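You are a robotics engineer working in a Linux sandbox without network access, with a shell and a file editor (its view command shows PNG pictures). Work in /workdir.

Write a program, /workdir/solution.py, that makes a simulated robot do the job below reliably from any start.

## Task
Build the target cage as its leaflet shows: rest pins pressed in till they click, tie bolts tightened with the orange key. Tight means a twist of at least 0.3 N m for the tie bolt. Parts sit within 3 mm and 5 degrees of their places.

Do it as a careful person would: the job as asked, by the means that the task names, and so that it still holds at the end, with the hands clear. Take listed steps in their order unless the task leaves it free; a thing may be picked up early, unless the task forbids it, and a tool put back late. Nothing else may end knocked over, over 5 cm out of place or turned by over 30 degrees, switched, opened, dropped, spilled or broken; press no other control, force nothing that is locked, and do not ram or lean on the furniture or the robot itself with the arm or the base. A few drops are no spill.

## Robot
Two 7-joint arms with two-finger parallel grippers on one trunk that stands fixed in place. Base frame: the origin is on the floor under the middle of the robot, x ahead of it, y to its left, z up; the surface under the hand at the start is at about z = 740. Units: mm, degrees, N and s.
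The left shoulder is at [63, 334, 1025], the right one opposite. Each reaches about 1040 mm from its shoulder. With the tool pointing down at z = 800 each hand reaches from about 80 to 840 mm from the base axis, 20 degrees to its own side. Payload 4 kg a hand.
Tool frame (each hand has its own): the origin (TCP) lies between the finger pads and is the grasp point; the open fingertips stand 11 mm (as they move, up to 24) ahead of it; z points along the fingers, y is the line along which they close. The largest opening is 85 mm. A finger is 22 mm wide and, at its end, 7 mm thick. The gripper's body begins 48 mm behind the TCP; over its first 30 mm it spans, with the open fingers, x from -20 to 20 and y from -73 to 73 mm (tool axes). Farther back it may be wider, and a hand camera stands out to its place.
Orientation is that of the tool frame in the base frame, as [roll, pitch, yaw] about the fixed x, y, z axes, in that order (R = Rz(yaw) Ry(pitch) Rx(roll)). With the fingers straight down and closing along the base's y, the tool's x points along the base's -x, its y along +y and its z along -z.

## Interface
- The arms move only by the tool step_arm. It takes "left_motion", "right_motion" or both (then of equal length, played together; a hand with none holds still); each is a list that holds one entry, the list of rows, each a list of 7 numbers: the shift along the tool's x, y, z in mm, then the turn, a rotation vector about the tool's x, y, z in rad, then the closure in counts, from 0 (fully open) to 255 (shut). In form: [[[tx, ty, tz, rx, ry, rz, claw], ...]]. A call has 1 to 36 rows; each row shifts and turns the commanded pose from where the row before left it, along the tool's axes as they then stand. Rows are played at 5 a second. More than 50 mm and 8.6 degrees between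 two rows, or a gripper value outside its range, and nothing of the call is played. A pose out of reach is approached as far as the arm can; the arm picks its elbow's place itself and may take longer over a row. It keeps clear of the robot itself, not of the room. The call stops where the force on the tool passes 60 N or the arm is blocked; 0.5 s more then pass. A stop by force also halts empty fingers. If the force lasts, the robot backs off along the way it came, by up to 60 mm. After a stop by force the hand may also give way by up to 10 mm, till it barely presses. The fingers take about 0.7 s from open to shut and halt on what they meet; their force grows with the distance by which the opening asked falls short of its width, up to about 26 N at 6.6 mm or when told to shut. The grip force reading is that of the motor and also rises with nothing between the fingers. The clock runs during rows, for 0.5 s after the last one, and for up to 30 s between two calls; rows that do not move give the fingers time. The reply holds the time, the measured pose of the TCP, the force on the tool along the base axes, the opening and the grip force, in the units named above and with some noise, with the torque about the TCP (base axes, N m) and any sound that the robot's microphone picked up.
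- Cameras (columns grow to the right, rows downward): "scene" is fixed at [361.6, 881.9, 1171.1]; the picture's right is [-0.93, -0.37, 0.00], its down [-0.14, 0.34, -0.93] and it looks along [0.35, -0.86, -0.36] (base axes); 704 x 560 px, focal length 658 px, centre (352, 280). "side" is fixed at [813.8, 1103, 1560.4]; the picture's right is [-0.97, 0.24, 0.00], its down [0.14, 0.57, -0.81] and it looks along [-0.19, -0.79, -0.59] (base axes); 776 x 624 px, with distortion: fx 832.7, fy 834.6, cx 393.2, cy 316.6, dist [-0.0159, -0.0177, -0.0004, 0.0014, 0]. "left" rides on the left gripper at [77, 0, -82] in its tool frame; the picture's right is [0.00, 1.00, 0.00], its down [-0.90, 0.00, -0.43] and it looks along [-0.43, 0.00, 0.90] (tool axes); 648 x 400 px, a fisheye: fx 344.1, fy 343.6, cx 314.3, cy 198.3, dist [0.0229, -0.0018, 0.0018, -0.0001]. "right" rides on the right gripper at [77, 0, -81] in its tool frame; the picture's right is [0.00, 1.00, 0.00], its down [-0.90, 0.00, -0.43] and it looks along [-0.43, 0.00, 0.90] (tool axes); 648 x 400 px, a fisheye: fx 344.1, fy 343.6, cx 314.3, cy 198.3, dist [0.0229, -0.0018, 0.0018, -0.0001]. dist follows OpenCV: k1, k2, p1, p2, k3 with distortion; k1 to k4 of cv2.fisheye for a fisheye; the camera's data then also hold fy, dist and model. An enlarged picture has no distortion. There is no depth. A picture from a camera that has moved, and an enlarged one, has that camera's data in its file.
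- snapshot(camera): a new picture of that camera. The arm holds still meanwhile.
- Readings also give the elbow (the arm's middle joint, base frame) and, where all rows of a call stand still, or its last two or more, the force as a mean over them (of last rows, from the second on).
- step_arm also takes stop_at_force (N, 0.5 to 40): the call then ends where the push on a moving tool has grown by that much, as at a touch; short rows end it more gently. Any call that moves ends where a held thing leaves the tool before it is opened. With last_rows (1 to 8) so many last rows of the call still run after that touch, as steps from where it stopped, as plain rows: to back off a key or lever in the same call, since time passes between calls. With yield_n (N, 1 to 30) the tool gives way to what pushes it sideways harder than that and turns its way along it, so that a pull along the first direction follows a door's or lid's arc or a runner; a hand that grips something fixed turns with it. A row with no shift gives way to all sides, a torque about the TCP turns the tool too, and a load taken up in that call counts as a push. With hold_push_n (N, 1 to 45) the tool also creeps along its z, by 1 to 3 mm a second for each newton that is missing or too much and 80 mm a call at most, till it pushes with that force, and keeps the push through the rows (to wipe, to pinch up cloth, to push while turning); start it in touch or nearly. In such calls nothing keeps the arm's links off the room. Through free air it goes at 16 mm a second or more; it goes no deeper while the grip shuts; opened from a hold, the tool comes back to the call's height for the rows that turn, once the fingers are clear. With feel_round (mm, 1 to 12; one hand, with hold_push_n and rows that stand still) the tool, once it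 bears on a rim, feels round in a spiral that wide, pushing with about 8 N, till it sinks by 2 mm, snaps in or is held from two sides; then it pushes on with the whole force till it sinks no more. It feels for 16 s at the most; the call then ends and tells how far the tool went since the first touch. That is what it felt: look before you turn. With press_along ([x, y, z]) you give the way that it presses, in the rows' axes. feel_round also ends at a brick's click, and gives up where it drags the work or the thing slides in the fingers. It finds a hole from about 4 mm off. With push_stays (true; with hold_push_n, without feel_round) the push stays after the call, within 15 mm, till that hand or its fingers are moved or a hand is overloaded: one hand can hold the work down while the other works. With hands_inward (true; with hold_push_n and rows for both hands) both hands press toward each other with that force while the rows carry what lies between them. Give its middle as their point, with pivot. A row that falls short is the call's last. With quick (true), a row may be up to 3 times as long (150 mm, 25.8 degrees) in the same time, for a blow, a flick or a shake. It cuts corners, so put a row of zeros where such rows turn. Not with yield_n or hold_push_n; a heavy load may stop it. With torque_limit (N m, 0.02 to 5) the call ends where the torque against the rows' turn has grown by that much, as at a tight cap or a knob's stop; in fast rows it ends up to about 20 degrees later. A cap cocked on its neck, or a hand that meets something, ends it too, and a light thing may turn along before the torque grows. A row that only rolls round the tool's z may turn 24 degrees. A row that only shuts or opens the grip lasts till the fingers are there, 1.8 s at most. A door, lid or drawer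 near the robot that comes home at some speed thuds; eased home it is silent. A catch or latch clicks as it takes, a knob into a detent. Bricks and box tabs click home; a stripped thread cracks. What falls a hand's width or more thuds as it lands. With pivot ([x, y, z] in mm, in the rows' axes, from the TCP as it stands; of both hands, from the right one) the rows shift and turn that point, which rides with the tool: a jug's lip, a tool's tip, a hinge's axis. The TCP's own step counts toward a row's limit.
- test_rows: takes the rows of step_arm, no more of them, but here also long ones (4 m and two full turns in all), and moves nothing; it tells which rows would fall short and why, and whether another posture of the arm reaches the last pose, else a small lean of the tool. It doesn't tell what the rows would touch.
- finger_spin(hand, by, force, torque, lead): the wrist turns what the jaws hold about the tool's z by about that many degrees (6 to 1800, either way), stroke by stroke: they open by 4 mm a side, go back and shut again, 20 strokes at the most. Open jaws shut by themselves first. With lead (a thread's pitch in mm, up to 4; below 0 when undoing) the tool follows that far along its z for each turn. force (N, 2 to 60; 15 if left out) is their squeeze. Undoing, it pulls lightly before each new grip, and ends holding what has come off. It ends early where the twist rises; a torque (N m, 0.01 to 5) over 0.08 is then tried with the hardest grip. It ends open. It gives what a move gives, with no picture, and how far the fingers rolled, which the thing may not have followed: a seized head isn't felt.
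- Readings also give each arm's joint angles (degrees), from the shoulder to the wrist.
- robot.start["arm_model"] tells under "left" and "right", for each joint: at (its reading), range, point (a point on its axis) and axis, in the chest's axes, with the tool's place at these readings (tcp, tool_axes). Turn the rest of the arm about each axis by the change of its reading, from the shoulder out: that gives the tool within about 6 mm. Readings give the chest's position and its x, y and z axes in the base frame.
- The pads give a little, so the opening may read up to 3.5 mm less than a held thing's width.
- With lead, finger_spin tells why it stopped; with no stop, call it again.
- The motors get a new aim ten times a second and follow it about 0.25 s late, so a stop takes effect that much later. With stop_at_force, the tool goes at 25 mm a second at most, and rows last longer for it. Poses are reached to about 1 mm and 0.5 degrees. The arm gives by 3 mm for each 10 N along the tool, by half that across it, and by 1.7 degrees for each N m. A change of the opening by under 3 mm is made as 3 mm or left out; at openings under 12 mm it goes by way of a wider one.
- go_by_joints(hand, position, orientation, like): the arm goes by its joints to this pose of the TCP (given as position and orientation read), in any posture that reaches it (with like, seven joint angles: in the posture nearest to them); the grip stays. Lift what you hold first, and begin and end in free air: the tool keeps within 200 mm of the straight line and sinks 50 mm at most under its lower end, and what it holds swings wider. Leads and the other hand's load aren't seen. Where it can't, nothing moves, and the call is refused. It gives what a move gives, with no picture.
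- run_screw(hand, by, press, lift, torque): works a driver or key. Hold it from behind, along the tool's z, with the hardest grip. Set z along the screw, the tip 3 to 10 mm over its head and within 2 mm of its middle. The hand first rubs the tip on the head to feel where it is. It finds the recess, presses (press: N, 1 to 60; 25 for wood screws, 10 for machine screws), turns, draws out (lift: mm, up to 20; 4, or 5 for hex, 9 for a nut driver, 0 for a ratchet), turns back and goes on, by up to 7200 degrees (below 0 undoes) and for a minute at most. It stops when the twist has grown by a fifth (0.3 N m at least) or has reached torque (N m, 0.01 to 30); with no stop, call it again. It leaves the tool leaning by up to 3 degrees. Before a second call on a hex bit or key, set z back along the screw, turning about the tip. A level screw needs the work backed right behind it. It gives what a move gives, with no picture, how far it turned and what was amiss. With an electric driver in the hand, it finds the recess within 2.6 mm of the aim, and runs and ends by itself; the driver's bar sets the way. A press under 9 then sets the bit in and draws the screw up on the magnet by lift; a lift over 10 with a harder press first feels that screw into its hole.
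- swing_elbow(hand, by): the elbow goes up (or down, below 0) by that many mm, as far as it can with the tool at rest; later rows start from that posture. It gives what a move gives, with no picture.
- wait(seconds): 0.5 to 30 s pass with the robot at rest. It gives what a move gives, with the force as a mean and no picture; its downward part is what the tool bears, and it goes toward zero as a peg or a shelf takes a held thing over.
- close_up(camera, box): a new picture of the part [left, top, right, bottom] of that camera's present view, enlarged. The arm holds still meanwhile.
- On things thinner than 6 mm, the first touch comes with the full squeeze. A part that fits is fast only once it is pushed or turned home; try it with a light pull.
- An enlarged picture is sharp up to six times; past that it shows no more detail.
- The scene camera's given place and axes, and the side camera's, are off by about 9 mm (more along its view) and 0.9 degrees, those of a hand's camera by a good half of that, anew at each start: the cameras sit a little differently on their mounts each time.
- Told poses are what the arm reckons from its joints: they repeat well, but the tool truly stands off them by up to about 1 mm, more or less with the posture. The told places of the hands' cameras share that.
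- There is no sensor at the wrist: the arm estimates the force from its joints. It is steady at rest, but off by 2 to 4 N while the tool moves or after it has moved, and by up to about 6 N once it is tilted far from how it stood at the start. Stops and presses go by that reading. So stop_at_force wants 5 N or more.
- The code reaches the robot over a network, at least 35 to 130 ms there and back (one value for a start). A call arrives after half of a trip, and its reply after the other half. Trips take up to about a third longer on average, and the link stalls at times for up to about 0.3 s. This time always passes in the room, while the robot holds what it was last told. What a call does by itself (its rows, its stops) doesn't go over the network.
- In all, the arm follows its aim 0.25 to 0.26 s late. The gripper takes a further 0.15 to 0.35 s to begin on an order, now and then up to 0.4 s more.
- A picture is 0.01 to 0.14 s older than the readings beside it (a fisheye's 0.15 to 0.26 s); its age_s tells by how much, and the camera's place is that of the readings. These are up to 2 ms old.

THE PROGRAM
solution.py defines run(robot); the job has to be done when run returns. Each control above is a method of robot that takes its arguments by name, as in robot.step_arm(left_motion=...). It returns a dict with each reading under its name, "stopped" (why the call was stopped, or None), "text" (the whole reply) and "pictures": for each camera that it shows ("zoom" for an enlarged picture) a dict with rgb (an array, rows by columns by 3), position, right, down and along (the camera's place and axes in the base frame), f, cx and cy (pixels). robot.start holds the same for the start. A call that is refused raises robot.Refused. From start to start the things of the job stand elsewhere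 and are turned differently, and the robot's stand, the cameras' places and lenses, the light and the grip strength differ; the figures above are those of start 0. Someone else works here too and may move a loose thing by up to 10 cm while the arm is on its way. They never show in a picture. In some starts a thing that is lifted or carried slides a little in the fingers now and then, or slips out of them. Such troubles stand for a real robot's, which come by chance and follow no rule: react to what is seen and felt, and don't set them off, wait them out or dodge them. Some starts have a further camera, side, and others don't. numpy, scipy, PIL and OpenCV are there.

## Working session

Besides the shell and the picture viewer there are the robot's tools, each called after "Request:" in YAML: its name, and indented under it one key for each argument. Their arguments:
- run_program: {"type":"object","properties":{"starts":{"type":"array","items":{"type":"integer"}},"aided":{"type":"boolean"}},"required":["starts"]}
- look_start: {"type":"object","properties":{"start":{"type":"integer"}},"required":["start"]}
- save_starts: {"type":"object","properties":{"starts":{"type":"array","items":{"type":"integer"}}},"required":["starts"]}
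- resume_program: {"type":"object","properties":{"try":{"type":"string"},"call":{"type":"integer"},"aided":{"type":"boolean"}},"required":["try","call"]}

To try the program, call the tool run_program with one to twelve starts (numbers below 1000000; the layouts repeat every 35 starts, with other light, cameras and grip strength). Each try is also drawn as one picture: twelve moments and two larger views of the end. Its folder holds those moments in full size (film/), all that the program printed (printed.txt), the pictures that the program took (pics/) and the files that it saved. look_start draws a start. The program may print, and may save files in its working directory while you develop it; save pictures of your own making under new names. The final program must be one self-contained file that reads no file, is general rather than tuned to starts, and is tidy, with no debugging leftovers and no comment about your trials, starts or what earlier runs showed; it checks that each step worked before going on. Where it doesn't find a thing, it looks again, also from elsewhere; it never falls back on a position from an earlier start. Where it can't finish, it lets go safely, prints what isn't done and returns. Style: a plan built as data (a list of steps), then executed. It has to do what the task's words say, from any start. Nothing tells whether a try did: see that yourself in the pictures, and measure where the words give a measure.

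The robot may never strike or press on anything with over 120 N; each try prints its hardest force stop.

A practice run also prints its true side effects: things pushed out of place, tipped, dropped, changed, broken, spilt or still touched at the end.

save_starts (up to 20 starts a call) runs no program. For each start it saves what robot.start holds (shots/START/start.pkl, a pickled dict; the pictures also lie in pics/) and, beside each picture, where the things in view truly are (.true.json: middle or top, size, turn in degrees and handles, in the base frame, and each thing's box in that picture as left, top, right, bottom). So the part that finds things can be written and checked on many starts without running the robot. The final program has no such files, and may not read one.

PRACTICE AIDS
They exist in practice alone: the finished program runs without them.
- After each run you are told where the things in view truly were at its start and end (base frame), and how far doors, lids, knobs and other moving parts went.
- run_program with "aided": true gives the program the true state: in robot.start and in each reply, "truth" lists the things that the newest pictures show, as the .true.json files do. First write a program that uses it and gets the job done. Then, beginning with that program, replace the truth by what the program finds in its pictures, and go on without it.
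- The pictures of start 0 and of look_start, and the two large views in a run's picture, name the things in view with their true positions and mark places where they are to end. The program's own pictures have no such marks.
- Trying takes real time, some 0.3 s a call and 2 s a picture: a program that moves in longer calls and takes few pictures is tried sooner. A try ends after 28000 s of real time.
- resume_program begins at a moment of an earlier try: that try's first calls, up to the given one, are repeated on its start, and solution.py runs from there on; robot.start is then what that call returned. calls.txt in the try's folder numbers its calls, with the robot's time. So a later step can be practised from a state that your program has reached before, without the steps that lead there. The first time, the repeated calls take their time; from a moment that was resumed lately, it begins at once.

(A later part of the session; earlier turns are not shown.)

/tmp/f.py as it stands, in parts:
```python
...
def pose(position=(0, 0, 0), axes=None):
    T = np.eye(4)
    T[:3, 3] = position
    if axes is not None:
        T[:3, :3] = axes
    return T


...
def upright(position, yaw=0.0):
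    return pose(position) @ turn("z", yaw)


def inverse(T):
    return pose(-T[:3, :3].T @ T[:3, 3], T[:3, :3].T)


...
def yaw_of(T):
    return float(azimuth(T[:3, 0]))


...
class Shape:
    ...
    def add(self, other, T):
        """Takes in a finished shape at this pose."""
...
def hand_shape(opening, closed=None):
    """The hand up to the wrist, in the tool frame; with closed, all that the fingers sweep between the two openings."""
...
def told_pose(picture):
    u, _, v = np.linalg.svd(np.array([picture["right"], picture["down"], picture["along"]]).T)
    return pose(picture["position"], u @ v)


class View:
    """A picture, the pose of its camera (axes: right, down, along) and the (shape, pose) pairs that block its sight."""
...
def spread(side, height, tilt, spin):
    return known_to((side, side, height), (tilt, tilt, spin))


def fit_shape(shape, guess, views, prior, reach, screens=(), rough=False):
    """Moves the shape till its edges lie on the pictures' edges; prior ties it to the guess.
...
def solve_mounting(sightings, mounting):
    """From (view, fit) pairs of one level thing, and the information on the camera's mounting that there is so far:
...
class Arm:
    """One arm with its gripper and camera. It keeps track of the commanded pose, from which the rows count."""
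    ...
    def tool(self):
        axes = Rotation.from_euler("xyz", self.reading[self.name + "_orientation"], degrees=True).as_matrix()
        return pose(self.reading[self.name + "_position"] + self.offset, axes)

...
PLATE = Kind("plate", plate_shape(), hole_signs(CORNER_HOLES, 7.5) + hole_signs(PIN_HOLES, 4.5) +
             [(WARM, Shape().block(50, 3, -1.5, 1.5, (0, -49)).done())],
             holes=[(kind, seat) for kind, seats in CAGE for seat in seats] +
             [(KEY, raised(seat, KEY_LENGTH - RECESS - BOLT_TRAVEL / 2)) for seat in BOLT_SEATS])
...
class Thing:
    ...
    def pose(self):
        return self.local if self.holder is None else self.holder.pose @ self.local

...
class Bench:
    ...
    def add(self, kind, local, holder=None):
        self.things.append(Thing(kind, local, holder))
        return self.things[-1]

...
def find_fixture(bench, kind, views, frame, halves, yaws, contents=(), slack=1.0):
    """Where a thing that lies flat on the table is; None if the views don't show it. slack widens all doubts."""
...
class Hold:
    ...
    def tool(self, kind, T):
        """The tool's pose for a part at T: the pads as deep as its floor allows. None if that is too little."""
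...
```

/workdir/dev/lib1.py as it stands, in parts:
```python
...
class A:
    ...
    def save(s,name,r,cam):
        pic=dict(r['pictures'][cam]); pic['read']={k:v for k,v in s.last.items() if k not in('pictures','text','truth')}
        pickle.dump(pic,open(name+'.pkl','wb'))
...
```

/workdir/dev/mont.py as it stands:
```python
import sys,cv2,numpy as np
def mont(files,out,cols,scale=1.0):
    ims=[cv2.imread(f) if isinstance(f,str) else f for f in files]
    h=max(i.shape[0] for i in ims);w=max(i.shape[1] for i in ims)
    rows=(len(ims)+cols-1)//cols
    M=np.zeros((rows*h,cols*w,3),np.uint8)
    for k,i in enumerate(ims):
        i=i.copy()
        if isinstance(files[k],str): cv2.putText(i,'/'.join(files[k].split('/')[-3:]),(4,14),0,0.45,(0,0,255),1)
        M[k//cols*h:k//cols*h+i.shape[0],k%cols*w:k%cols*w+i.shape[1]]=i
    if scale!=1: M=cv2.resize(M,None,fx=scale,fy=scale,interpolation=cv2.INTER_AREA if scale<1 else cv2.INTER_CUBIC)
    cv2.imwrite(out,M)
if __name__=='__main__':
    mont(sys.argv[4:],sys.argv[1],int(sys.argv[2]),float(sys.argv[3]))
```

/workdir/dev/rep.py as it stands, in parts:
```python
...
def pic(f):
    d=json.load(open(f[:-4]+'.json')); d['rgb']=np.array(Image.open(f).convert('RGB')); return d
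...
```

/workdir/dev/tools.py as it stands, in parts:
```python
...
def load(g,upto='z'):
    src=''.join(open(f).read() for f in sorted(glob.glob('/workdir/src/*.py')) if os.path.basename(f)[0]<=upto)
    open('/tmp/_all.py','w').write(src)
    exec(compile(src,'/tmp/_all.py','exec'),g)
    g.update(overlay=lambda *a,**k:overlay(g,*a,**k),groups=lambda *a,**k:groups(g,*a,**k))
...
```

```bash
cd /workdir; cat src/g_search.py src/m_rescue.py
```

```text
# ---------------------------------------------------------------- finding things in pictures

SURE = 0.66
WORK_AREA = (330, 480)


def middle_of(kind, T):
    return carry(T, kind.shape.hull.mean(0))


def lowest(kind, T):
    return carry(T, kind.shape.hull)[:, 2].min()


def tipped(kind, T, angles):
    """T tipped by the angles, lengthwise and sideways; a post also with each of its turns."""
    frame = upright(carry(T, kind.signs[0][1].hull.mean(0)), azimuth(T[:3, 2 if off_plumb(T) > 30 else 0]))
    return [frame @ tip @ inverse(frame) @ T @ double for axis in "xy" for tip in turns(axis, angles)
            for double in (kind.doubles if kind is POST and axis == "y" else [np.eye(4)])]


def best_views(views, kind, T, screens):
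    """The views that show the thing, the clearest first."""
    points = carry(T, kind.shape.point[::max(1, len(kind.shape.point) // 30)]) + UP
    clearness = []
    for view in views:
        shown = view.inside(view.project(points), 5)
        for body in [*screens, *view.screens] if shown.any() else ():
            shown &= ~hidden(*body, view.eye, points, 0)
        share = shown.mean()
        clearness.append((share > 0.3) * share ** 2 * view.focal[0] / np.linalg.norm(points[0] - view.eye))
    return [views[k] for k in np.argsort(clearness)[::-1] if clearness[k]]


def recognise(kind, guesses, views, screens, prior, reach, shape=None):
    """The best fit from any of the guesses: tried on two views, finished on three."""
    views, shape = best_views(views, kind, guesses[0], screens)[:3], shape or kind.shape
    if not views:
        return Fit(guesses[0])
    fits = [fit_apart(shape, guess, views[:2], prior, reach, screens) for guess in guesses]
    most = max(fit.count for fit in fits) + 1
    best = max(fits, key=lambda fit: fit.merit + 0.4 * fit.count / most)
    return best if best.merit < 0.5 or len(views) < 2 else fit_apart(shape, best.pose, views, prior, 2.5, screens)


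def make_out(bench, kind, guess, views, thorough):
    """The fit of a part that is about a finger's width from the guess, and may be turned or lean."""
    screens = bench.screens()
    clear = best_views(views, kind, guess, screens)[:4]
    sights = np.array([view.eye - guess[:3, 3] for view in clear])
    if not clear or angle_between(sights, sights[0]).max() < 12:
        return Fit(guess)

    def refined(T):
        return recognise(kind, [T @ double for double in kind.doubles], clear, screens, spread(3, 3, 5, 10), 3.0)

    rough = fit_shape(kind.shape, guess, clear, spread(8, 5, 10, 20), 10.0, screens, rough=True)
    fit = refined(rough.pose) if rough.support > 0.5 else Fit(guess)
    if thorough and fit.merit < SURE:
        starts = [shifted(guess, 10 * level(angle)) for angle in np.arange(0.0, 360, 60)]
        starts += tipped(kind, guess, (-22, 22))
        near = best_fit(kind.shape, starts, clear[:2], spread(8, 4, 12, 15), 8.0, screens)
        fit = refined(near.pose) if near.support > 0.4 else fit
    if (0.42 if thorough else SURE) < fit.merit < 0.8:
        starts = tipped(kind, fit.pose, (-24, -12, 0, 12, 24))
        starts += [raised(T, bench.table - lowest(kind, T)) for T in starts]
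        near = best_fit(kind.shape, starts, clear[:2], spread(5, 4, 8, 10), 4.0, screens)
        fit = max(fit, refined(near.pose), key=lambda fit: fit.merit)
    return fit


def assembly(kind, contents):
    """One shape for a thing and the (kind, pose) pairs that sit in it."""
    shape = Shape(play=0.9).add(kind.shape, np.eye(4))
    for other, local in contents:
        shape.add(other.shape, local)
    return shape.done()


def find_fixture(bench, kind, views, frame, halves, yaws, contents=(), slack=1.0):
    """Where a thing that lies flat on the table is; None if the views don't show it. slack widens all doubts."""
    base = pose((0, 0, bench.table - kind.shape.hull[:, 2].min()))
    signs = [(channel, sign, base @ local) for k, local in [(kind, np.eye(4)), *contents] for channel, sign in k.signs]
    screens = bench.screens(without=bench.family(bench.the(kind)))
    chart = Chart(views, frame, halves, [body for body in screens if body[0] is not LEAFLET.shape], 3.0)
    prior = spread(8, 2 * slack, 0.3 * slack, 5)
    for _, T in chart.peaks(signs, yaws, 3):
        guesses = [T @ base @ turn("z", angle) for angle in (0, -3, 3)]
        guesses += [shifted(T @ base, unit((T @ base)[:3, 3] - views[0].eye) * far * slack)
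                    for far in (-4, -2, 2, 4) if slack > 1]
        fit = recognise(kind, guesses, views, screens, prior, 6.0, assembly(kind, contents))
        if fit.merit > 0.6:
            return upright((*fit.pose[:2, 3], (fit.pose if slack > 1 else base)[2, 3]), yaw_of(fit.pose))
    return None


def find_tray(bench, views):
    """Adds the tray, if the views show it beside the stand."""
    guesses = [bench.the(STAND).pose @ half @ TRAY_BESIDE_STAND for half in turns("z", (0, 180))]
    fits = [recognise(TRAY, [guess], views, bench.screens(), spread(8, 0.3, 0.1, 3), 8.0) for guess in guesses]
    fit = max(fits, key=Fit.weight)
    if DEBUG: DEBUG("tray", fit.merit, fit.count, fit.pose[:3, 3])
    if fit.merit > 0.5:
        bench.add(TRAY, upright((*fit.pose[:2, 3], bench.table), yaw_of(fit.pose)))


def overlaps(kind, T, things):
    """Whether the core of a part at T lies inside one of the things."""
    core = carry(T, 0.6 * kind.shape.corners[0] + 0.4 * kind.shape.middles[0])
    core = np.vstack([core, core.mean(0)])
    return any(np.mean((carry(inverse(thing.pose), core) @ planes[:, :3].T + planes[:, 3]).max(1) < 0) > 0.2
               for thing in things for planes in thing.kind.shape.solids)


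def find_parts(bench, kind, views, frame, halves, thorough, shunned):
    """Adds parts of this kind that the views show and the bench lacks; thorough also tries odd places and attitudes."""
    chart = Chart(views, frame, halves, [thing.body for thing in bench.parts() + list(shunned)])
    bars = {round(thing.pose[2, 3] + BAR_HEIGHT / 2 - bench.table) for thing in bench.cage() if thing.kind is LONG_BAR}
    levels = (0, PLATE_THICKNESS, RACK_THICKNESS, *bars) if thorough else (0,)
    trials = [(attitude, z) for attitude in kind.attitudes for z in levels]
    trials += [(attitude, 0) for attitude in kind.odd_attitudes if thorough]
    candidates = []
    for attitude, z in trials:
        rest = kind.resting(attitude, bench.table + z)
        radius = max(np.linalg.norm(carry(rest, sign.hull)[:, :2], axis=1).max() for _, sign in kind.signs)
        yaws = np.arange(0, 360 if lean(attitude) % 90 else 180, 400 / radius)
        signs = [(channel, sign, rest) for channel, sign in kind.signs]
        candidates += [(score, T @ rest) for score, T in chart.peaks(signs, yaws, 10 + 2 * bench.missing(kind))]
    failures = 0
    for score, T in sorted(candidates, key=lambda candidate: -candidate[0]):
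        if not bench.missing(kind) or score < 0.15 or failures > 40:
            break
        if overlaps(kind, T, bench.parts() + bench.all(LEAFLET)):
            continue
        fit = make_out(bench, kind, T, views, thorough)
        if DEBUG: DEBUG(kind, score, T, fit)
        sunk = bench.table - lowest(kind, fit.pose)
        if fit.merit > SURE and fit.count > kind.least_points and sunk < 4 and \
                not overlaps(kind, fit.pose, bench.things):
            bench.add(kind, raised(standing(fit.pose), sunk * (sunk > -3)))
        else:
            failures += 1


def fit_in_hole(bench, holder, kind, local, views):
    """The fit of a part that sits about at this pose in the holder, or None. A bolt or the key may lean in its hole."""
    T, sunk = holder.pose @ local, kind is BOLT and holder.kind is PLATE
    if bench.occupant(holder, local) or overlaps(kind, T, bench.parts()) != sunk:
        return None
    spins = turns("z", range(0, 180, 30) if kind in (POST, KEY) else [0])
    tip = pose((T[0, 3], T[1, 3], lowest(kind, T) + 10))
    leans = [tip @ aligned(np.eye(4), UP + level(angle) * 5.5 / distance(tip, T)) @ inverse(tip) @ T
             for angle in np.arange(0.0, 360, 45) if kind in (BOLT, KEY) and not sunk]
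    least = 0.38 if sunk else SURE - (0.05 if holder.kind is PLATE else 0.15)
    for guesses in filter(None, ([T], leans)):
        guesses = [guess @ spin for guess in guesses for spin in spins]
        fit = recognise(BOLT_TOP if sunk else kind, guesses, views, bench.screens(), spread(2, 1.5, 2, 15), 3.0)
        if DEBUG: DEBUG(kind, 0, T, fit)
        if fit.merit > least and distance(fit.pose, T) < 11 and abs(fit.pose[2, 3] - T[2, 3]) < 4.5:
            return fit
    return None


def find_in_holes(bench, holder, views):
    """Adds the missing parts that sit in the holder, the plainest to see first."""
    found = [(fit, kind, local) for kind, local in holder.kind.holes
             if bench.missing(kind) and (fit := fit_in_hole(bench, holder, kind, local, views))]
    for fit, kind, local in sorted(found, key=lambda entry: -entry[0].weight()):
        if bench.missing(kind):
            seen = inverse(holder.pose) @ fit.pose
            to_floor = (local - seen)[2, 3] * (holder.kind is not PLATE)
            bench.add(kind, local if kind is PIN else raised(seen, to_floor), holder)


def standing(T):
    """T made plumb, if it nearly is."""
    return aligned(T, UP * np.sign(T[2, 2])) if off_plumb(T) < 5 else T


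def laid_flat(kind, T):
    """T tipped into the nearest attitude in which the part can rest."""
    up = min((rest[2, :3] for rest in kind.rests), key=lambda up: angle_between(up, T[2, :3]))
    middle = pose(carry(T, kind.signs[0][1].hull.mean(0)))
    return middle @ inverse(aligned(np.eye(4), T[:3, :3] @ up)) @ inverse(middle) @ T


def settled(bench, kind, T):
    """T as the part would rest on the table or on a fixture's top; None if it is far from that."""
    flat = laid_flat(kind, T)
    sunk = min((bench.table + z - lowest(kind, flat) for z in (0, PLATE_THICKNESS, RACK_THICKNESS)), key=abs)
    return raised(flat, sunk) if angle_between(flat[2, :3], T[2, :3]) < 12 and abs(sunk) < 5 else None


def rests_on(upper, lower):
    """Whether one part of the cage is stacked over the other."""
    low, high = (carry(thing.local, thing.kind.shape.hull) for thing in (lower, upper))
    return high[:, 2].max() > low[:, 2].max() + 5 and np.all(low.min(0)[:2] < high.max(0)[:2]) and \
        np.all(high.min(0)[:2] < low.max(0)[:2])


def check_fixture(bench, thing, views):
    """Follows a fixture that was moved; False if the views should show it and don't."""
    kind, contents = thing.kind, bench.contents(thing)
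    screens = bench.screens(without=bench.family(thing))
    if len(best_views(views, kind, thing.pose, screens)) < min(2, len(views)):
        return True
    fit = recognise(kind, [thing.pose], views, screens, spread(3, 1, 0.2, 2), 4.0, assembly(kind, contents))
    found = upright((*fit.pose[:2, 3], thing.pose[2, 3]), yaw_of(fit.pose))
    if fit.merit < 0.6:
        yaws = yaw_of(thing.pose) + np.arange(-45, 46, 3)
        found = find_fixture(bench, kind, views, thing.pose, (280, 280), yaws, contents)
    if found is not None:
        thing.pose = found
    return found is not None


def review(bench, views, frame, thorough):
    """Updates the bench from the views: follows what was moved, forgets what is gone, adds what is missing."""
    for kind, heading in ((PLATE, 0), (RACK, 0), (LEAFLET, -90), (STAND, 0)):
        if bench.the(kind):
            check_fixture(bench, bench.the(kind), views)
            continue
        yaws = yaw_of(frame) + heading + (np.arange(-180, 180, 3) if thorough else np.arange(-42, 43, 3))
        T = find_fixture(bench, kind, views, frame, WORK_AREA, yaws, kind.holes if kind is RACK else ())
        if T is not None:
            bench.add(kind, T)
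    if bench.the(STAND) and not bench.the(TRAY):
        find_tray(bench, views)
    confirmed = []
    for thing in sorted(bench.parts(), key=lambda thing: -thing.pose[2, 3]):
        screens = bench.screens([thing])
        covered = thing.seated and (thing.kind is PIN or any(rests_on(other, thing) for other in confirmed))
        if not covered and len(best_views(views, thing.kind, thing.pose, screens)) > 1:
            fit = recognise(thing.kind, [thing.pose], views, screens, spread(2, 1.5, 2, 8), 3.0)
            if DEBUG: DEBUG("check", thing.kind.name, thing.pose[:3, 3], fit.merit, distance(fit.pose, thing.pose))
            if fit.merit < SURE - 0.12 or distance(fit.pose, thing.pose) > 5:
                bench.things.remove(thing)
                continue
        confirmed += [thing] * thing.seated
    for holder in bench.all(RACK) + bench.all(STAND) + bench.all(PLATE):
        find_in_holes(bench, holder, views)
    dark = bench.all(RACK) + bench.all(TRAY)
    passes = [(False, dark), (True, dark), (True, [])] if thorough else [(False, dark)]
    for kind, (care, shunned) in itertools.product(PARTS, passes):
        if bench.missing(kind):
            find_parts(bench, kind, views, frame, WORK_AREA, care, shunned)


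# ---------------------------------------------------------------- getting at parts in tight spots

GRAZE = 5.0
SHOVE_FORCE = 12.0      # N


def gap_to(thing, points):
    """The least distance, as seen from above."""
    return np.linalg.norm((carry(thing.pose, thing.kind.shape.skin(7.0))[:, None] - points)[..., :2], axis=-1).min()


def free_runs(bench, thing):
    """For one level direction after another, the shifts by which the part can go that way and stay on the table."""
    points = carry(raised(thing.pose, 1.5), thing.kind.shape.skin(7.0))
    others = [other for other in bench.things if other is not thing and distance(other.pose, thing.pose) < 500]
    points = points[~inside(others, points, -1.0)]
    middle = points.mean(0)
    lengthwise = azimuth(np.linalg.svd((points - middle)[:, :2], full_matrices=False)[2][0])
    for angle in (*range(0, 360, 15), -7, 7, 173, 187):
        shifts = np.arange(6.0, 200, 6)[:, None] * level(lengthwise + angle)
        barred = inside(others, (points + shifts[:, None]).reshape(-1, 3), -1.5).reshape(len(shifts), -1).any(1)
        barred |= bench.overhang(middle + shifts) > max(bench.overhang(middle), -15) + 15
        yield shifts[:np.argmax(np.r_[barred, True])]


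def ways_out(bench, arms, thing):
    """Shifts, the shortest first, after which the part lies in the open; they go a little farther than need be."""
    kind, relief, found = thing.kind, bench.relief([thing]), []
    flat = laid_flat(kind, thing.pose)
    flat = raised(flat, bench.table - lowest(kind, flat))
    takes = [(tool, carry(tool, hand_shape(round(hold.grip.width + TAKE_PLAY), round(hold.grip.width)).hull))
             for hold, tool, _ in ways_to_take(kind, flat, (-20.0, 0.0, 25.0, 50.0))]
    tools, hands = (np.array(column) for column in zip(*takes))
    for shifts in filter(len, free_runs(bench, thing)):
        there = np.array([pose(shift) for shift in shifts])[:, None] @ tools
        reached = np.any([np.isfinite(posture_costs(arm, there, 60)) for arm, _ in arms], 0)
        roomy = np.any(reached & (relief.gap(hands + shifts[:, None, None], 1) > 0.8), 1)
        first = next((k for k in np.flatnonzero(roomy) if not covers(bench, thing, shifts[k])), None)
        if first is not None:
            last = max(k for k in np.flatnonzero(roomy) if k <= first + 4)
            found.append((np.linalg.norm(shifts[first]) + 15 * (first + 4 - last), shifts[last]))
    return [shift for _, shift in sorted(found, key=lambda pair: pair[0])]


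def snatches(bench, arms, thing, draws):
    """Moves, the best first, that get hold of a part, askew or off its middle, and draw it by one of the shifts."""
    kind, T = thing.kind, thing.pose
    slopes = {grip: abs(T[2, :3] @ grip.across) for grip in kind.grips if not grip.headroom}
    least = {grip: min(slopes[other] for other in slopes if other.point == grip.point and other.width == grip.width)
             for grip in slopes}
    grips = [grip for grip in slopes if slopes[grip] <= min(least[grip], 0.72)]
    holds = [Hold(grip, way + skew, tilt, shift) for grip in grips for way in (90, -90) for tilt in TILTS[1::2]
             for skew in ((0, -20, 20, -40, 40) if grip.width < 30 else (0, -12, 12)) for shift in (0, -7, 7)]
    ways = [(hold, tool) for hold in holds if (tool := hold.tool(kind, T)) is not None]
    if not ways:
        return
    awkward = np.array([hold.grip.cost + abs(abs(hold.way) - 90) / 15 + abs(hold.shift) / 10 + 4 * slopes[hold.grip]
                        for hold, _ in ways])
    costs = np.array([cost + awkward + posture_costs(arm, np.array([tool for _, tool in ways]), 60)
                      for arm, cost in arms])
    whole, relief = bench.relief(), bench.relief([thing])
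    for flat in np.argsort(costs, axis=None)[:np.isfinite(costs).sum()]:
        a, w = np.unravel_index(flat, costs.shape)
        (hold, tool), width = ways[w], ways[w][0].grip.width
        if room_cost(relief, tool, width, NARROW_PLAY) == np.inf or not fits_in_hand(kind, inverse(tool) @ T):
            continue
        play = next((play for play in (7, 12, 18, 25, 35, 48) if width + play <= WIDE_OPEN and
                     whole.gap(carry(tool, hand_points(width + play)), 0) > 0), None)
        for draw in draws if play and room_cost(relief, tool, width, play) < np.inf else ():
            if relief.gap(place_points(sweep(tool, shifted(tool, draw)), hand_points(width)), 0).min() > 0.8:
                yield Move(costs[a, w], arms[a][0], thing, hold, tool, None, shifted(tool, draw), width + play)
                break


def shoves(bench, arms, thing):
    """Moves, the best first, on which the shut fingers push the part out into the open."""
    skin = carry(thing.pose, thing.kind.shape.skin(3.0))
    middle, whole, relief, hand = skin.mean(0), bench.relief(), bench.relief([thing]), hand_points(SHUT)
    for shift in ways_out(bench, arms, thing):
        way, side, found = unit(shift), np.cross(UP, unit(shift)), []
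        for off, quarter, tilt in itertools.product((0, -5, 5), range(4), (0, 25, -20, 45)):
            lane = skin[np.abs((skin - middle) @ side - off) < 13]
            tips = middle + off * side + way * (np.min((lane - middle) @ way) - 19)
            first = tool_pose(tips, azimuth(way) + 90 * quarter, tilt) @ pose((0, 0, -finger_tip(SHUT)))
            last = shifted(first, shift + 8 * way)
            sink = relief.gap(place_points(sweep(first, last), hand_shape(SHUT).hull), 0).min() - 2
            first, last = raised(first, -sink), raised(last, -sink)
            bite = np.max(lane[(lane - tips) @ way < 40, 2]) - (tips[2] - sink - 6 * abs(np.sin(np.radians(tilt))))
            starts_clear = bite > 3 and whole.gap(carry(first, hand), 0) > 0
            if starts_clear and relief.gap(place_points(sweep(first, last), hand), 0).min() > 0:
                cost = abs(off) / 5 + 4 / bite + abs(tilt) / 40 + 0.3 * (quarter % 2)
                found += [Move(cost + more + posture_costs(arm, np.array([first, last]), 60).max(),
                               arm, thing, None, first, None, last, SHUT) for arm, more in arms]
        yield from sorted((move for move in found if np.isfinite(move.cost)), key=lambda move: move.cost)[:4]


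class Rescuer(Slider):
    """Gets at parts that lie where the fingers can't take them in the usual way, as after a fall."""

    def can_try(self, move):
        return not self.is_bad(move) and \
            self.can_reach(move.arm, raised(move.take, 45), move.opening, [move.take, move.put, raised(move.put, 60)])

    def go_down_to(self, move):
        thing = move.thing
        self.focus = middle_of(thing.kind, thing.pose)
        self.go(move.arm, raised(move.take, 45), move.opening)
        view = move.arm.look(around(thing.kind, thing.pose))
        fit = free_fit(self.bench, thing.kind, thing.pose, view, self.bench.screens([thing]))
        if DEBUG: DEBUG("before", thing.kind.name, fit.merit, fit.count, fit.shown, twist_between(thing.pose, fit.pose) * (1, 1, 1, 57.3, 57.3, 57.3), thing.kind.shape, fit.pose)
        if fit.merit < 0.3 and fit.shown > 60:
            self.bench.things.remove(thing)
            raise Trouble(f"the {thing.kind.name} is not where it was")
        self.reach_down(move.arm, move.take)

    def snatch(self, move):
        """Gets hold of the part, draws it out from under what covers it, and lays it down in the open."""
        arm, thing = move.arm, move.thing
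        self.go_down_to(move)
        if arm.grip(SHUT) < 4:
            raise Trouble(f"the fingers did not get the {thing.kind.name}")
        arm.load, arm.held = thing, inverse(arm.tool) @ thing.pose
        drawn = arm.play(between(arm.aim, raised(move.put, 1), 5), stop_at_force=SHOVE_FORCE)
        thing.pose = arm.tool @ arm.held
        if not drawn:
            self.let_go(arm)
            raise Trouble(f"the {thing.kind.name} does not come out")
        self.lift(arm)
        self.set_down(arm)

    def shove(self, move):
        arm = move.arm
        self.go_down_to(move)
        arm.play(between(arm.aim, raised(move.put, arm.aim[2, 3] - move.put[2, 3]), 5), stop_at_force=SHOVE_FORCE)
        arm.play([shifted(arm.aim, 4 * unit((move.take - move.put)[:3, 3]))])
        arm.rise(50)
        self.bench.things.remove(move.thing)
        self.focus, self.is_sure = (self.focus + arm.tool[:3, 3]) / 2, False

    def dislodge(self, thing):
        """Brings a part that lies loose out into the open, somehow; False if it finds no way."""
        bench, arms = self.bench, self.arm_costs()
        if thing.holder:
            return False
        draws = ways_out(bench, arms, thing) if covers(bench, thing) else [np.zeros(3)]
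        for act, options in ((self.snatch, snatches(bench, arms, thing, draws)),
                             (self.shove, shoves(bench, arms, thing))):
            if move := next(filter(self.can_try, itertools.islice(options, 25)), None):
                if DEBUG: DEBUG("dislodge", act.__name__, thing.kind.name, thing.pose[:3, 3], move.cost, tool_angles(move.take), (move.put - move.take)[:3, 3])
                act(move)
                return True
        return False

    def clear_away(self, thing, points):
        """Takes the part to a stop that is well away from the points; False if it finds no way."""
        found = self.stage(thing, lambda there: min(self.last_effort(there), 8) + 4 * (gap_to(there, points) < 90))
        return self.carry_out(found) or self.dislodge(thing)

    def strays(self):
        """The loose parts that lie on or over the plate, or that the cage bars the way to."""
        return [thing for thing in self.bench.loose() if thing.hemmed_in or
                self.over_plate(carry(thing.pose, thing.kind.shape.skin(7.0))).any()]

    def over_plate(self, points):
        return np.all(np.abs(carry(inverse(self.bench.the(PLATE).pose), points)[..., :2]) < (96, 51), -1)

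    def slide_away(self, thing):
        """Slides the cage away from a part beside it, if bolts hold it together; False if that gains nothing."""
        plate, middle = self.bench.the(PLATE), middle_of(thing.kind, thing.pose)
        if self.over_plate(middle) or sum(part.kind is BOLT for part in self.bench.cage()) < 2:
            return False
        outline, outward = carry(plate.pose, PLATE.shape.skin(9.0)[::3]), level(azimuth(plate.pose[:3, 3]))
        shifts = np.vstack([np.zeros(3), *(length * level(np.arange(0.0, 360, 15)) for length in range(40, 200, 20))])
        gaps = np.array([min(gap_to(thing, outline + shift), 90) for shift in shifts])
        costs = np.linalg.norm(shifts, axis=1) / 6 + np.maximum(shifts @ outward, 0) / 2 - gaps
        goals = [shifted(plate.pose, shifts[k]) for k in np.argsort(costs) if gaps[k] > gaps[0] + 25]
        if not self.slide_cage(goals, [thing] * bool(covers(self.bench, thing))):
            return False
        self.focus, self.is_sure = middle, False
        return True

    def open_cage(self, thing):
        """Takes a part off the cage again, the nearest to the thing that is free on top; False if that can't help."""
        cage, points = self.bench.cage(), carry(thing.pose, thing.kind.shape.hull[::4])
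        parts = sorted((part for part in cage if part.kind is not PIN), key=lambda part: gap_to(part, points))
        thing.hemmed_in = thing.kind is not KEY and bool(parts) and gap_to(parts[0], points) < 70
        on_top = (part for part in parts if not any(rests_on(other, part) for other in cage))
        return thing.hemmed_in and any(self.clear_away(part, points) for part in on_top)

    def graze_leaflet(self, thing, places):
        """For a part that stands beside the leaflet: a move on which the hand may graze its edge."""
        leaflet = self.bench.the(LEAFLET)
        leaflet.pose = leaflet.pose @ pose((-GRAZE * np.sign(carry(inverse(leaflet.pose), thing.pose[:3, 3])[0]), 0, 0))
        return self.move_toward(thing, places)

    def get_at(self, things, places):
        """When none of the things can be brought to the places: the first remedy that there is, from the mildest on."""
        stuck = [thing for thing in things if not self.options(thing, self.spots_for(thing), 1)]
        outlines = [carry(thing.pose, thing.kind.shape.hull[::4]) for thing in things]
        points = np.vstack([*outlines, pose_of(places[0])[:3, 3]])
        near = sorted((thing for thing in self.bench.loose() if thing not in things and gap_to(thing, points) < 60),
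                      key=lambda thing: (bool(thing.holder), thing.kind is KEY, gap_to(thing, points)))
        remedies = [(self.dislodge, stuck),
                    (self.slide_away, stuck),
                    (lambda thing: self.clear_away(thing, points), near),
                    (lambda thing: self.carry_out(self.graze_leaflet(thing, places)), things[:1]),
                    (self.dislodge, [thing for thing in things if thing not in stuck]),
                    (self.open_cage, stuck)]
        if not any(remedy(thing) for remedy, subjects in remedies for thing in subjects):
            raise Trouble(f"there is no way to bring a {things[0].kind.name} to its place")
```

```bash
cd /workdir; cat > dev/m1.py <<'EOF'
import sys,glob,os,re
from PIL import Image, ImageDraw
run,t0,t1,cols,w=sys.argv[1],float(sys.argv[2]),float(sys.argv[3]),int(sys.argv[4]),int(sys.argv[5])
step=int(sys.argv[6]) if len(sys.argv)>6 else 1
calls=[l.split() for l in open(f'/workdir/runs/{run}/calls.txt')]
pc=[c for c in calls if c[3] in('close_up','snapshot')]
pics=sorted((p for p in glob.glob(f'/workdir/runs/{run}/pics/*.png') if not os.path.basename(p).startswith('000_')),key=lambda p:int(os.path.basename(p).split('_')[0]))
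print(len(pc),len(pics))
sel=[(c,p) for c,p in zip(pc,pics) if t0<=float(c[1])<=t1][::step]
rows=-(-len(sel)//cols)
im=Image.new('RGB',(cols*w,rows*w))
for i,(c,p) in enumerate(sel):
    a=Image.open(p).convert('RGB'); a.thumbnail((w,w)); ImageDraw.Draw(a).text((2,2),f'c{c[0]} t{c[1]} {os.path.basename(p)}',fill=(255,0,0)); im.paste(a,((i%cols)*w,(i//cols)*w))
im.save('/workdir/v/a.png'); print(len(sel))
EOF
python3 dev/m1.py 034_start145 995 1130 6 320
```

```text
369 369
28
```

View /workdir/v/a.png

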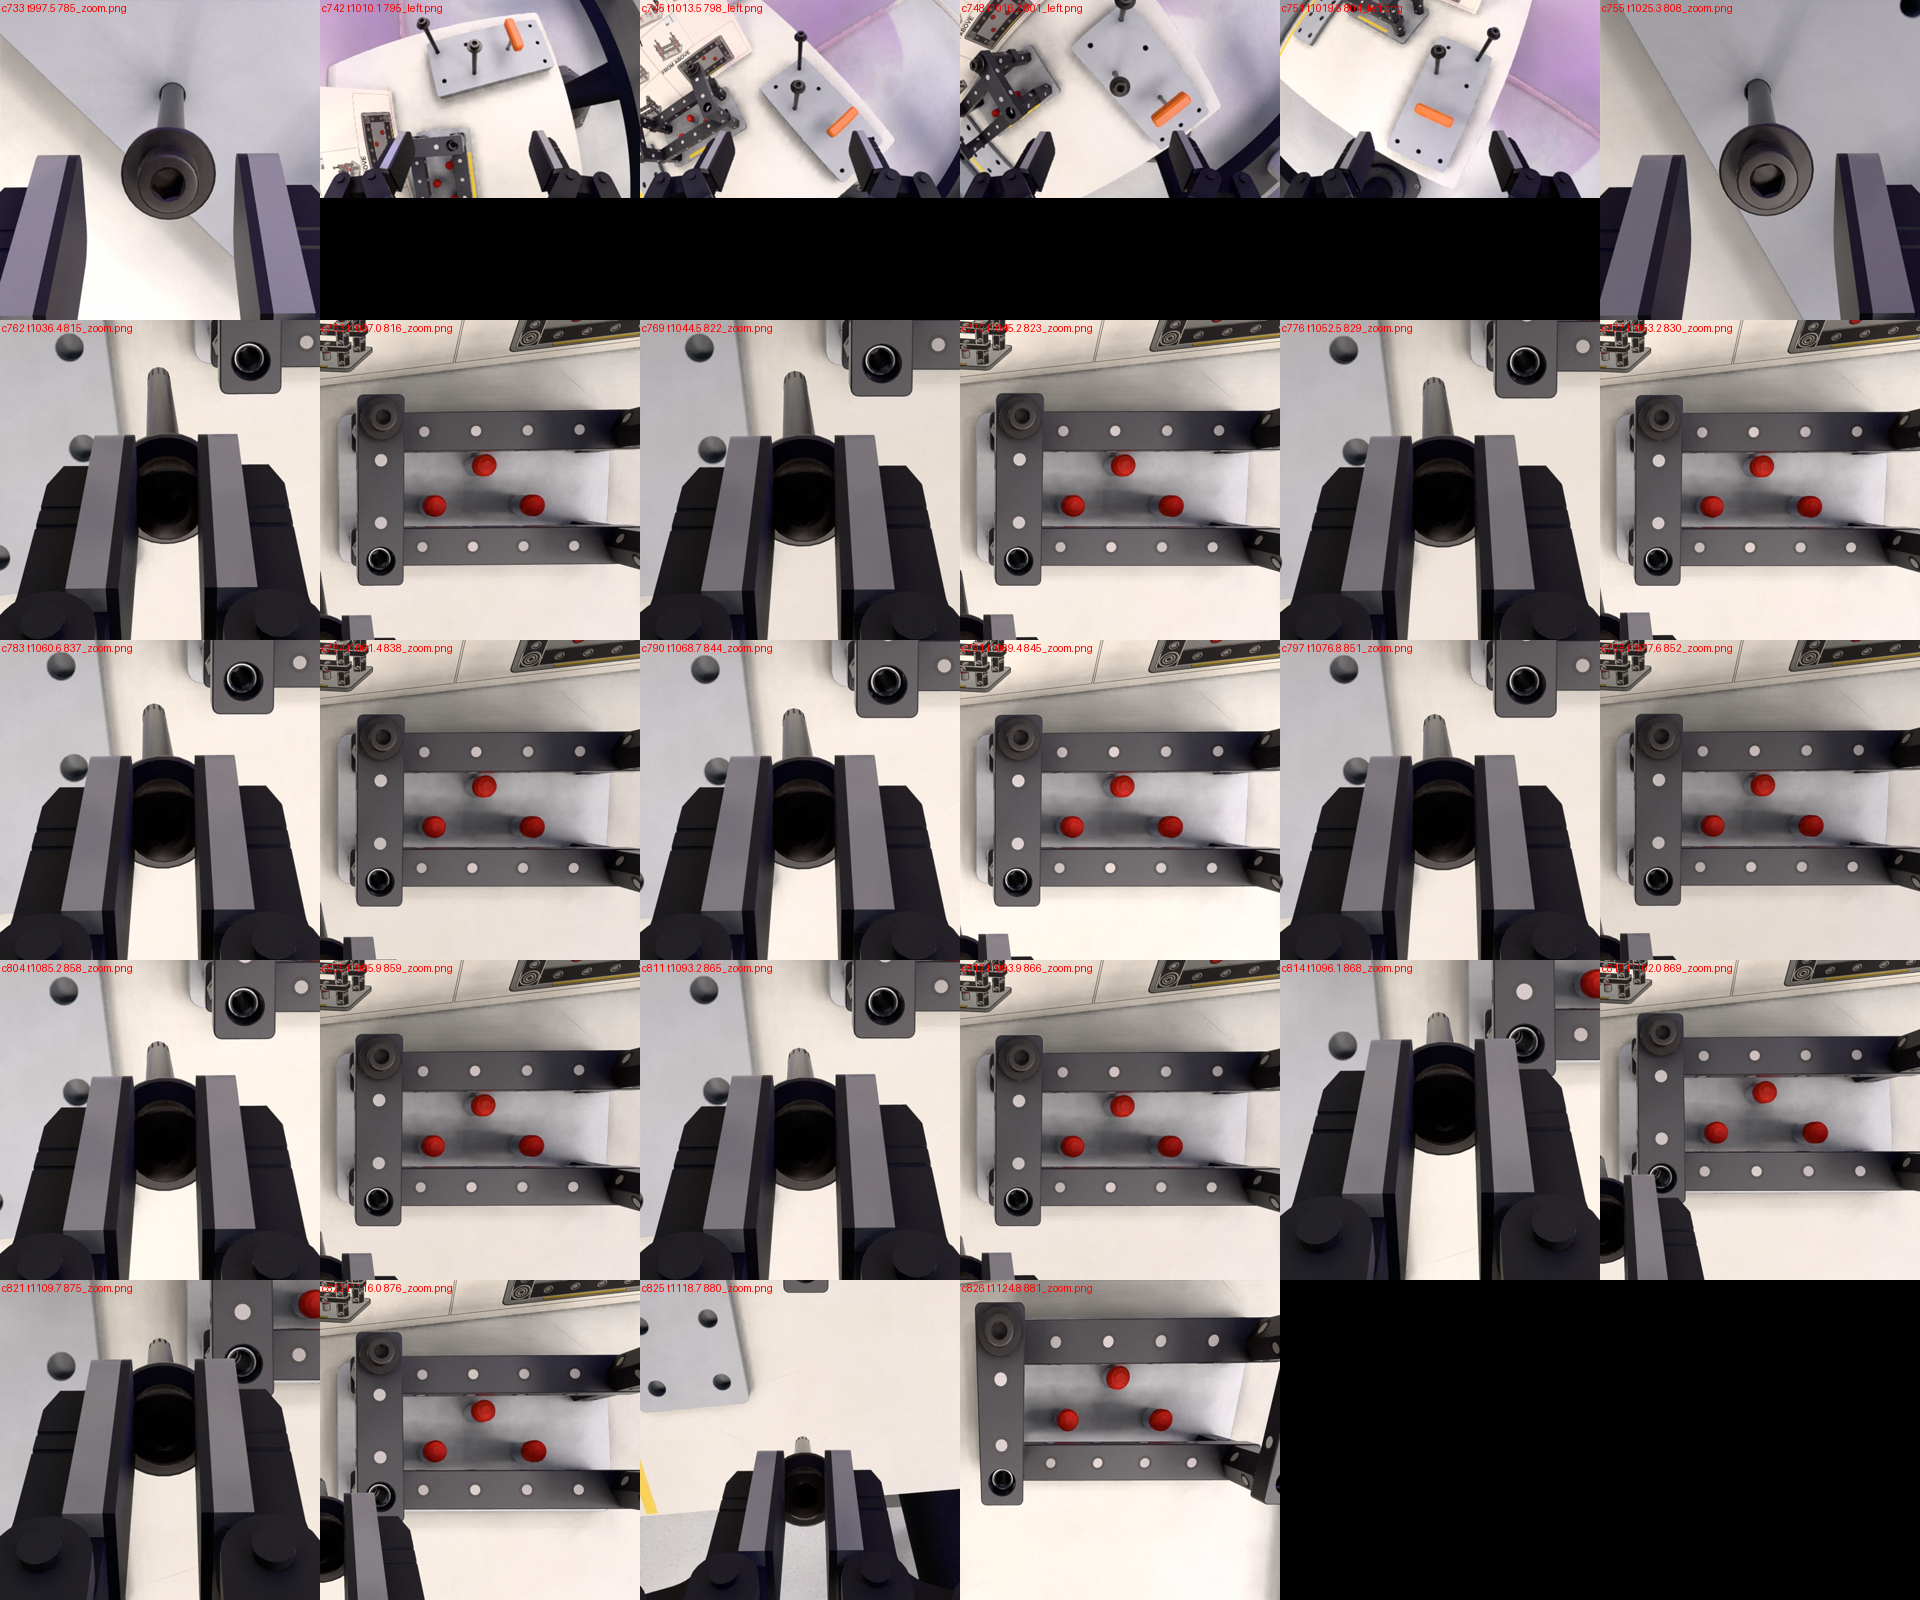

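```bash
cd /workdir; cat dev/rep.py; cat runs/034_start145/pics/815_zoom.json; echo; cat runs/034_start145/pics/000_left.json; ls shots | tr '\n' ' '; sed -n 1,140p src/e_bench.py | grep -n "BOLT" 
```

```text
from tools import *
import lay
OFFLINE=1
load(globals(),'zz'); exec(open('/workdir/dev/hook.py').read())
import json,types,time
from PIL import Image
def pic(f):
    d=json.load(open(f[:-4]+'.json')); d['rgb']=np.array(Image.open(f).convert('RGB')); return d
class Run:
    def __init__(s,d,name='bench.pkl'):
        s.d=sorted(glob.glob(f'/workdir/runs/{d}'+('' if 'start' in d else '*')))[0]; s.n=int(s.d.split('start')[1])
        s.L=restore(s.d+'/'+name,None,Fitter); s.b=s.L.bench; s.arms={a.name:a for a in s.L.arms}
        st=[f for f in (s.d+'/bench.pkl',) if os.path.exists(f)]
        if st and name!='bench.pkl': restore(st[0],None,Lookout)
        s.views=list(_ST['views'])
        fs=[f for f in sorted(glob.glob(s.d+'/pics/*.png'),key=lambda f:int(os.path.basename(f).split('_')[0])) if not os.path.basename(f).startswith('000')]
        s.files=[None]*(len(s.views)-len(fs))+fs
    def view(s,k):
        name,cam,tool,op,c=s.views[k]; p=pic(s.files[k]); v=View(p,cam,[(hand_shape(round(op)),tool)]); v.rgb=p['rgb']; v.tool=tool; v.arm=s.arms[name]; return v
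    def show(s,ks,cols=2,scale=1,out='/workdir/v/a.png',more=(),things=True):
        ims=[]
        for k in ks:
            v=s.view(k); im=np.ascontiguousarray(v.rgb[...,::-1])
            for t in s.b.things*things:
                if t.kind is not UNSEEN: im=overlay(v,[t.body],s.b.screens([t]),im=im)
            if more: im=overlay(v,more,im=im)
            cv2.putText(im,str(k),(5,25),0,.8,(255,0,255),2); ims.append(im)
        mont(ims,out,cols,scale)
    def table(s):
        for t in s.b.things: print('%-10s'%t.kind.name,t.pose[:3,3].round(1),'yaw %.0f lean %.0f'%(yaw_of(t.pose),lean(t.pose)),t.holder.kind.name if t.holder else '')
{"position": [706.8, 230.4, 1153.3], "right": [-0.1091, -0.994, -0.0012], "down": [-0.9891, 0.1084, 0.0996], "along": [-0.0988, 0.012, -0.995], "f": 1457.7, "cx": 369.4, "cy": 31.1, "age_s": 0.165}
{"position": [397.3, 456.4, 1155.1], "right": [0.0004, 1.0, -0.0011], "down": [0.9023, 0.0001, 0.4311], "along": [0.4311, -0.0011, -0.9023], "f": 344.1, "cx": 314.3, "cy": 198.3, "fy": 343.6, "dist": [0.0229, -0.0018, 0.0018, -0.0001], "model": "fisheye", "age_s": 0.175}0 1 10 11 12 13 14 15 16 17 18 19 2 20 21 22 23 24 25 26 27 28 29 3 30 31 32 33 34 4 5 6 7 8 9 105:                doubles=turns("x", (0, 180), (0, 0, -BOLT_LENGTH / 2)),
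131:POST, PIN, BOLT, KEY, LEAFLET = post_kind(), pin_kind(), bolt_kind(), key_kind(), leaflet_kind()
136:BOLT_TRAVEL, RECESS = 3.7, 4.0
```

Request:
save_starts:
  starts: [145,138,135]

```text
shots/145: start.pkl, pics/000_scene.true.json, pics/000_right.true.json, pics/000_left.true.json, pics/000_side.true.json
shots/138: start.pkl, pics/000_scene.true.json, pics/000_right.true.json, pics/000_left.true.json, pics/000_side.true.json
shots/135: start.pkl, pics/000_scene.true.json, pics/000_right.true.json, pics/000_left.true.json, pics/000_side.true.json
```

```bash
cd /workdir; python3 dev/m1.py 034_start145 1130 1330 8 240
```

```text
369 369
20
```

View /workdir/v/a.png

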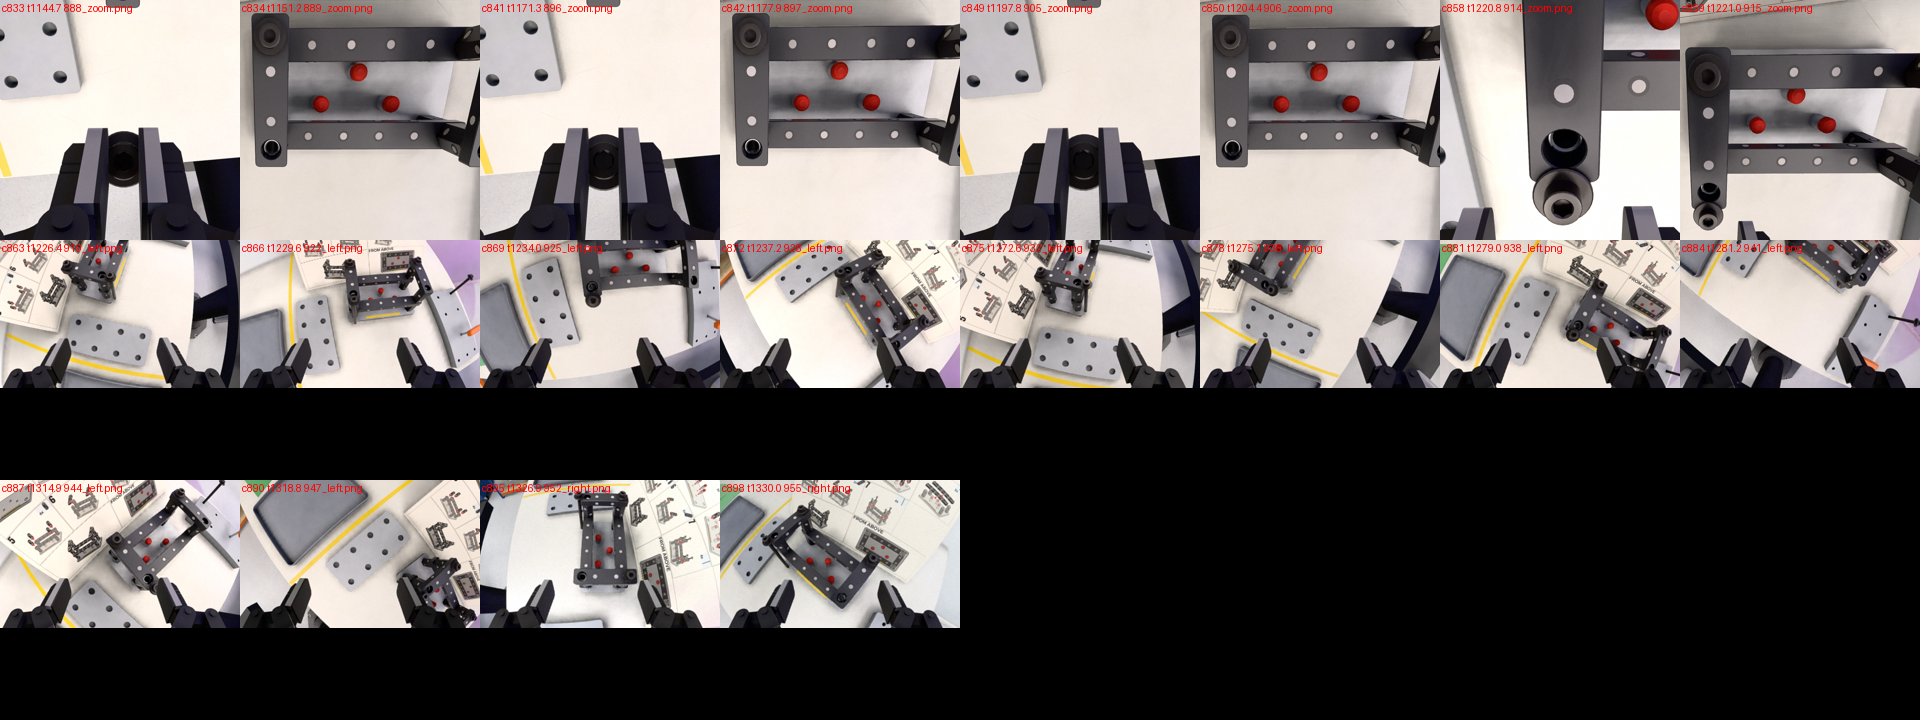

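```bash
cd /workdir/dev; cat tools.py | head -50; cat > m2.py <<'EOF'
from rep import *
import pickle
class Fin:
    def __init__(s,run,plate,yaw):
        s.d=f'/workdir/runs/{run}'; n=run.split('start')[1]
        st=pickle.load(open(f'/workdir/shots/{n}/start.pkl','rb'))
        rob=types.SimpleNamespace(start=st); s.arms={k:Arm(rob,k) for k in('left','right')}
        s.m0={k:a.mount.copy() for k,a in s.arms.items()}
        calls=[l.split() for l in open(s.d+'/calls.txt')]
        pc=[c for c in calls if c[3] in('close_up','snapshot')]
        fs=sorted((p for p in glob.glob(s.d+'/pics/*.png') if not os.path.basename(p).startswith('000_')),key=lambda p:int(os.path.basename(p).split('_')[0]))
        s.files={int(c[0]):f for c,f in zip(pc,fs)}; s.t={int(c[0]):float(c[1]) for c in pc}
        s.plate=upright(plate,yaw)
    def view(s,c,name,op=85):
        p=pic(s.files[c]); tool=told_pose(p)@inverse(s.m0[name]); a=s.arms[name]
        v=View(p,tool@a.mount,[(hand_shape(op),tool)]); v.rgb=p['rgb']; v.tool=tool; return v
    def seat(s,name,cs):
        a=s.arms[name]; S=[]; b=Bench(); b.table=740; b.add(PLATE,s.plate)
        for c in cs:
            v=s.view(c,name); T=find_fixture(b,PLATE,[v],s.plate,(170,130),yaw_of(s.plate)+np.arange(-12,13,4),slack=4)
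            if T is None: print(c,'none'); continue
            f=fit_shape(PLATE.shape,T,[v],spread(6,10,1,3),6.0); f=fit_shape(PLATE.shape,f.pose,[v],spread(10,10,2,5),2.0)
            print(c,round(f.merit,2),f.count,f.pose[:3,3].round(1)); 
            if f.merit>.7: S.append((v,f))
        c,m,T,d=solve_mounting(S,a.mounting); a.mount,a.mounting=a.mount@c,m; print('seat',c[:3,3].round(1),T[:3,3].round(1),np.round(d,1)); return T
if __name__=='__main__':
    F=Fin('034_start145',(693,122,754),-96)
    for c in F.files:
        if F.t[c]<170:
            p=pic(F.files[c]); print(c,F.t[c],os.path.basename(F.files[c]),p['position'])
EOF
python3 m2.py
```

```text
import glob,pickle,sys,os
import numpy as np, cv2
sys.path.insert(0,'/workdir/dev')
from mont import mont
np.set_printoptions(precision=2,suppress=True,linewidth=170)
def load(g,upto='z'):
    src=''.join(open(f).read() for f in sorted(glob.glob('/workdir/src/*.py')) if os.path.basename(f)[0]<=upto)
    open('/tmp/_all.py','w').write(src)
    exec(compile(src,'/tmp/_all.py','exec'),g)
    g.update(overlay=lambda *a,**k:overlay(g,*a,**k),groups=lambda *a,**k:groups(g,*a,**k))
def pk(f): return pickle.load(open(f,'rb'))
def overlay(g,view,items,screens=(),scale=1,im=None):
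    if im is None:
        im=np.ascontiguousarray(view.rgb[...,::-1].astype(np.uint8))
        if scale!=1: im=cv2.resize(im,None,fx=scale,fy=scale,interpolation=cv2.INTER_CUBIC)
    for shape,T in items:
        idx=g['visible_edges'](shape,T,view,[*screens,*view.screens])
        if len(idx)<1: continue
        m=g['match_edges'](shape,T,view,idx,.6); e,_=g['misfit'](shape,T,m)
        uv=(view.project(g['carry'](T,shape.point[idx]))+.5)*scale-.5
        for p,ok in zip(uv,m.found&(abs(e)<max(.3,1.2*m.pixel))):
            cv2.circle(im,(int(p[0]*16),int(p[1]*16)),18,(0,255,0) if ok else (0,0,255),-1,cv2.LINE_AA,4)
    return im
def groups(g,shape,T,view,reach=.8,screens=()):
    idx=g['visible_edges'](shape,T,view,screens); m=g['match_edges'](shape,T,view,idx,reach); e,_=g['misfit'](shape,T,m)
    out={}
    for k in np.unique(shape.group[idx]):
        s=(shape.group[idx]==k)&m.found
        if s.sum()>3: out[int(k)]=(round(float(-np.median(e[s])),2),int(s.sum()))
    return out
7 24.7 010_zoom.png [663.6, 124.6, 1050.9]
10 26.9 013_zoom.png [663.1, 118.4, 1051.9]
13 30.1 017_zoom.png [554.2, 16.0, 1064.8]
16 35.2 021_zoom.png [626.5, 143.8, 1043.9]
19 37.5 024_zoom.png [692.4, 85.0, 1052.1]
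24 47.8 030_zoom.png [684.4, 159.9, 1051.5]
27 50.2 034_zoom.png [666.8, 153.2, 1052.8]
30 53.1 037_zoom.png [584.4, 159.7, 1095.2]
33 56.9 041_zoom.png [731.1, 131.0, 1051.4]
36 59.9 045_zoom.png [663.2, 96.3, 1051.7]
39 62.4 048_left.png [554.2, 125.2, 1080.5]
42 65.2 052_left.png [507.2, 276.7, 1079.7]
45 69.5 055_left.png [653.8, 333.7, 1068.3]
48 73.3 059_left.png [683.9, 367.0, 1069.4]
51 76.4 062_left.png [617.1, 347.6, 1077.8]
58 91.5 071_left.png [596.9, 182.5, 1078.8]
63 100.2 077_right.png [516.5, -59.4, 1071.7]
66 103.0 081_right.png [670.8, -52.0, 1071.9]
69 106.1 084_right.png [638.0, 43.7, 1052.8]
72 110.1 088_right.png [675.9, 10.8, 1062.4]
75 131.3 092_zoom.png [681.3, 120.1, 933.9]
78 134.8 095_zoom.png [634.1, 78.5, 919.6]
81 138.6 099_zoom.png [688.1, 110.9, 934.7]
86 149.4 105_zoom.png [694.2, 131.2, 938.2]
89 153.4 109_zoom.png [626.5, 149.1, 924.6]
92 158.0 112_zoom.png [684.6, 118.9, 938.6]
96 167.3 117_zoom.png [749.5, 150.8, 889.9]
```

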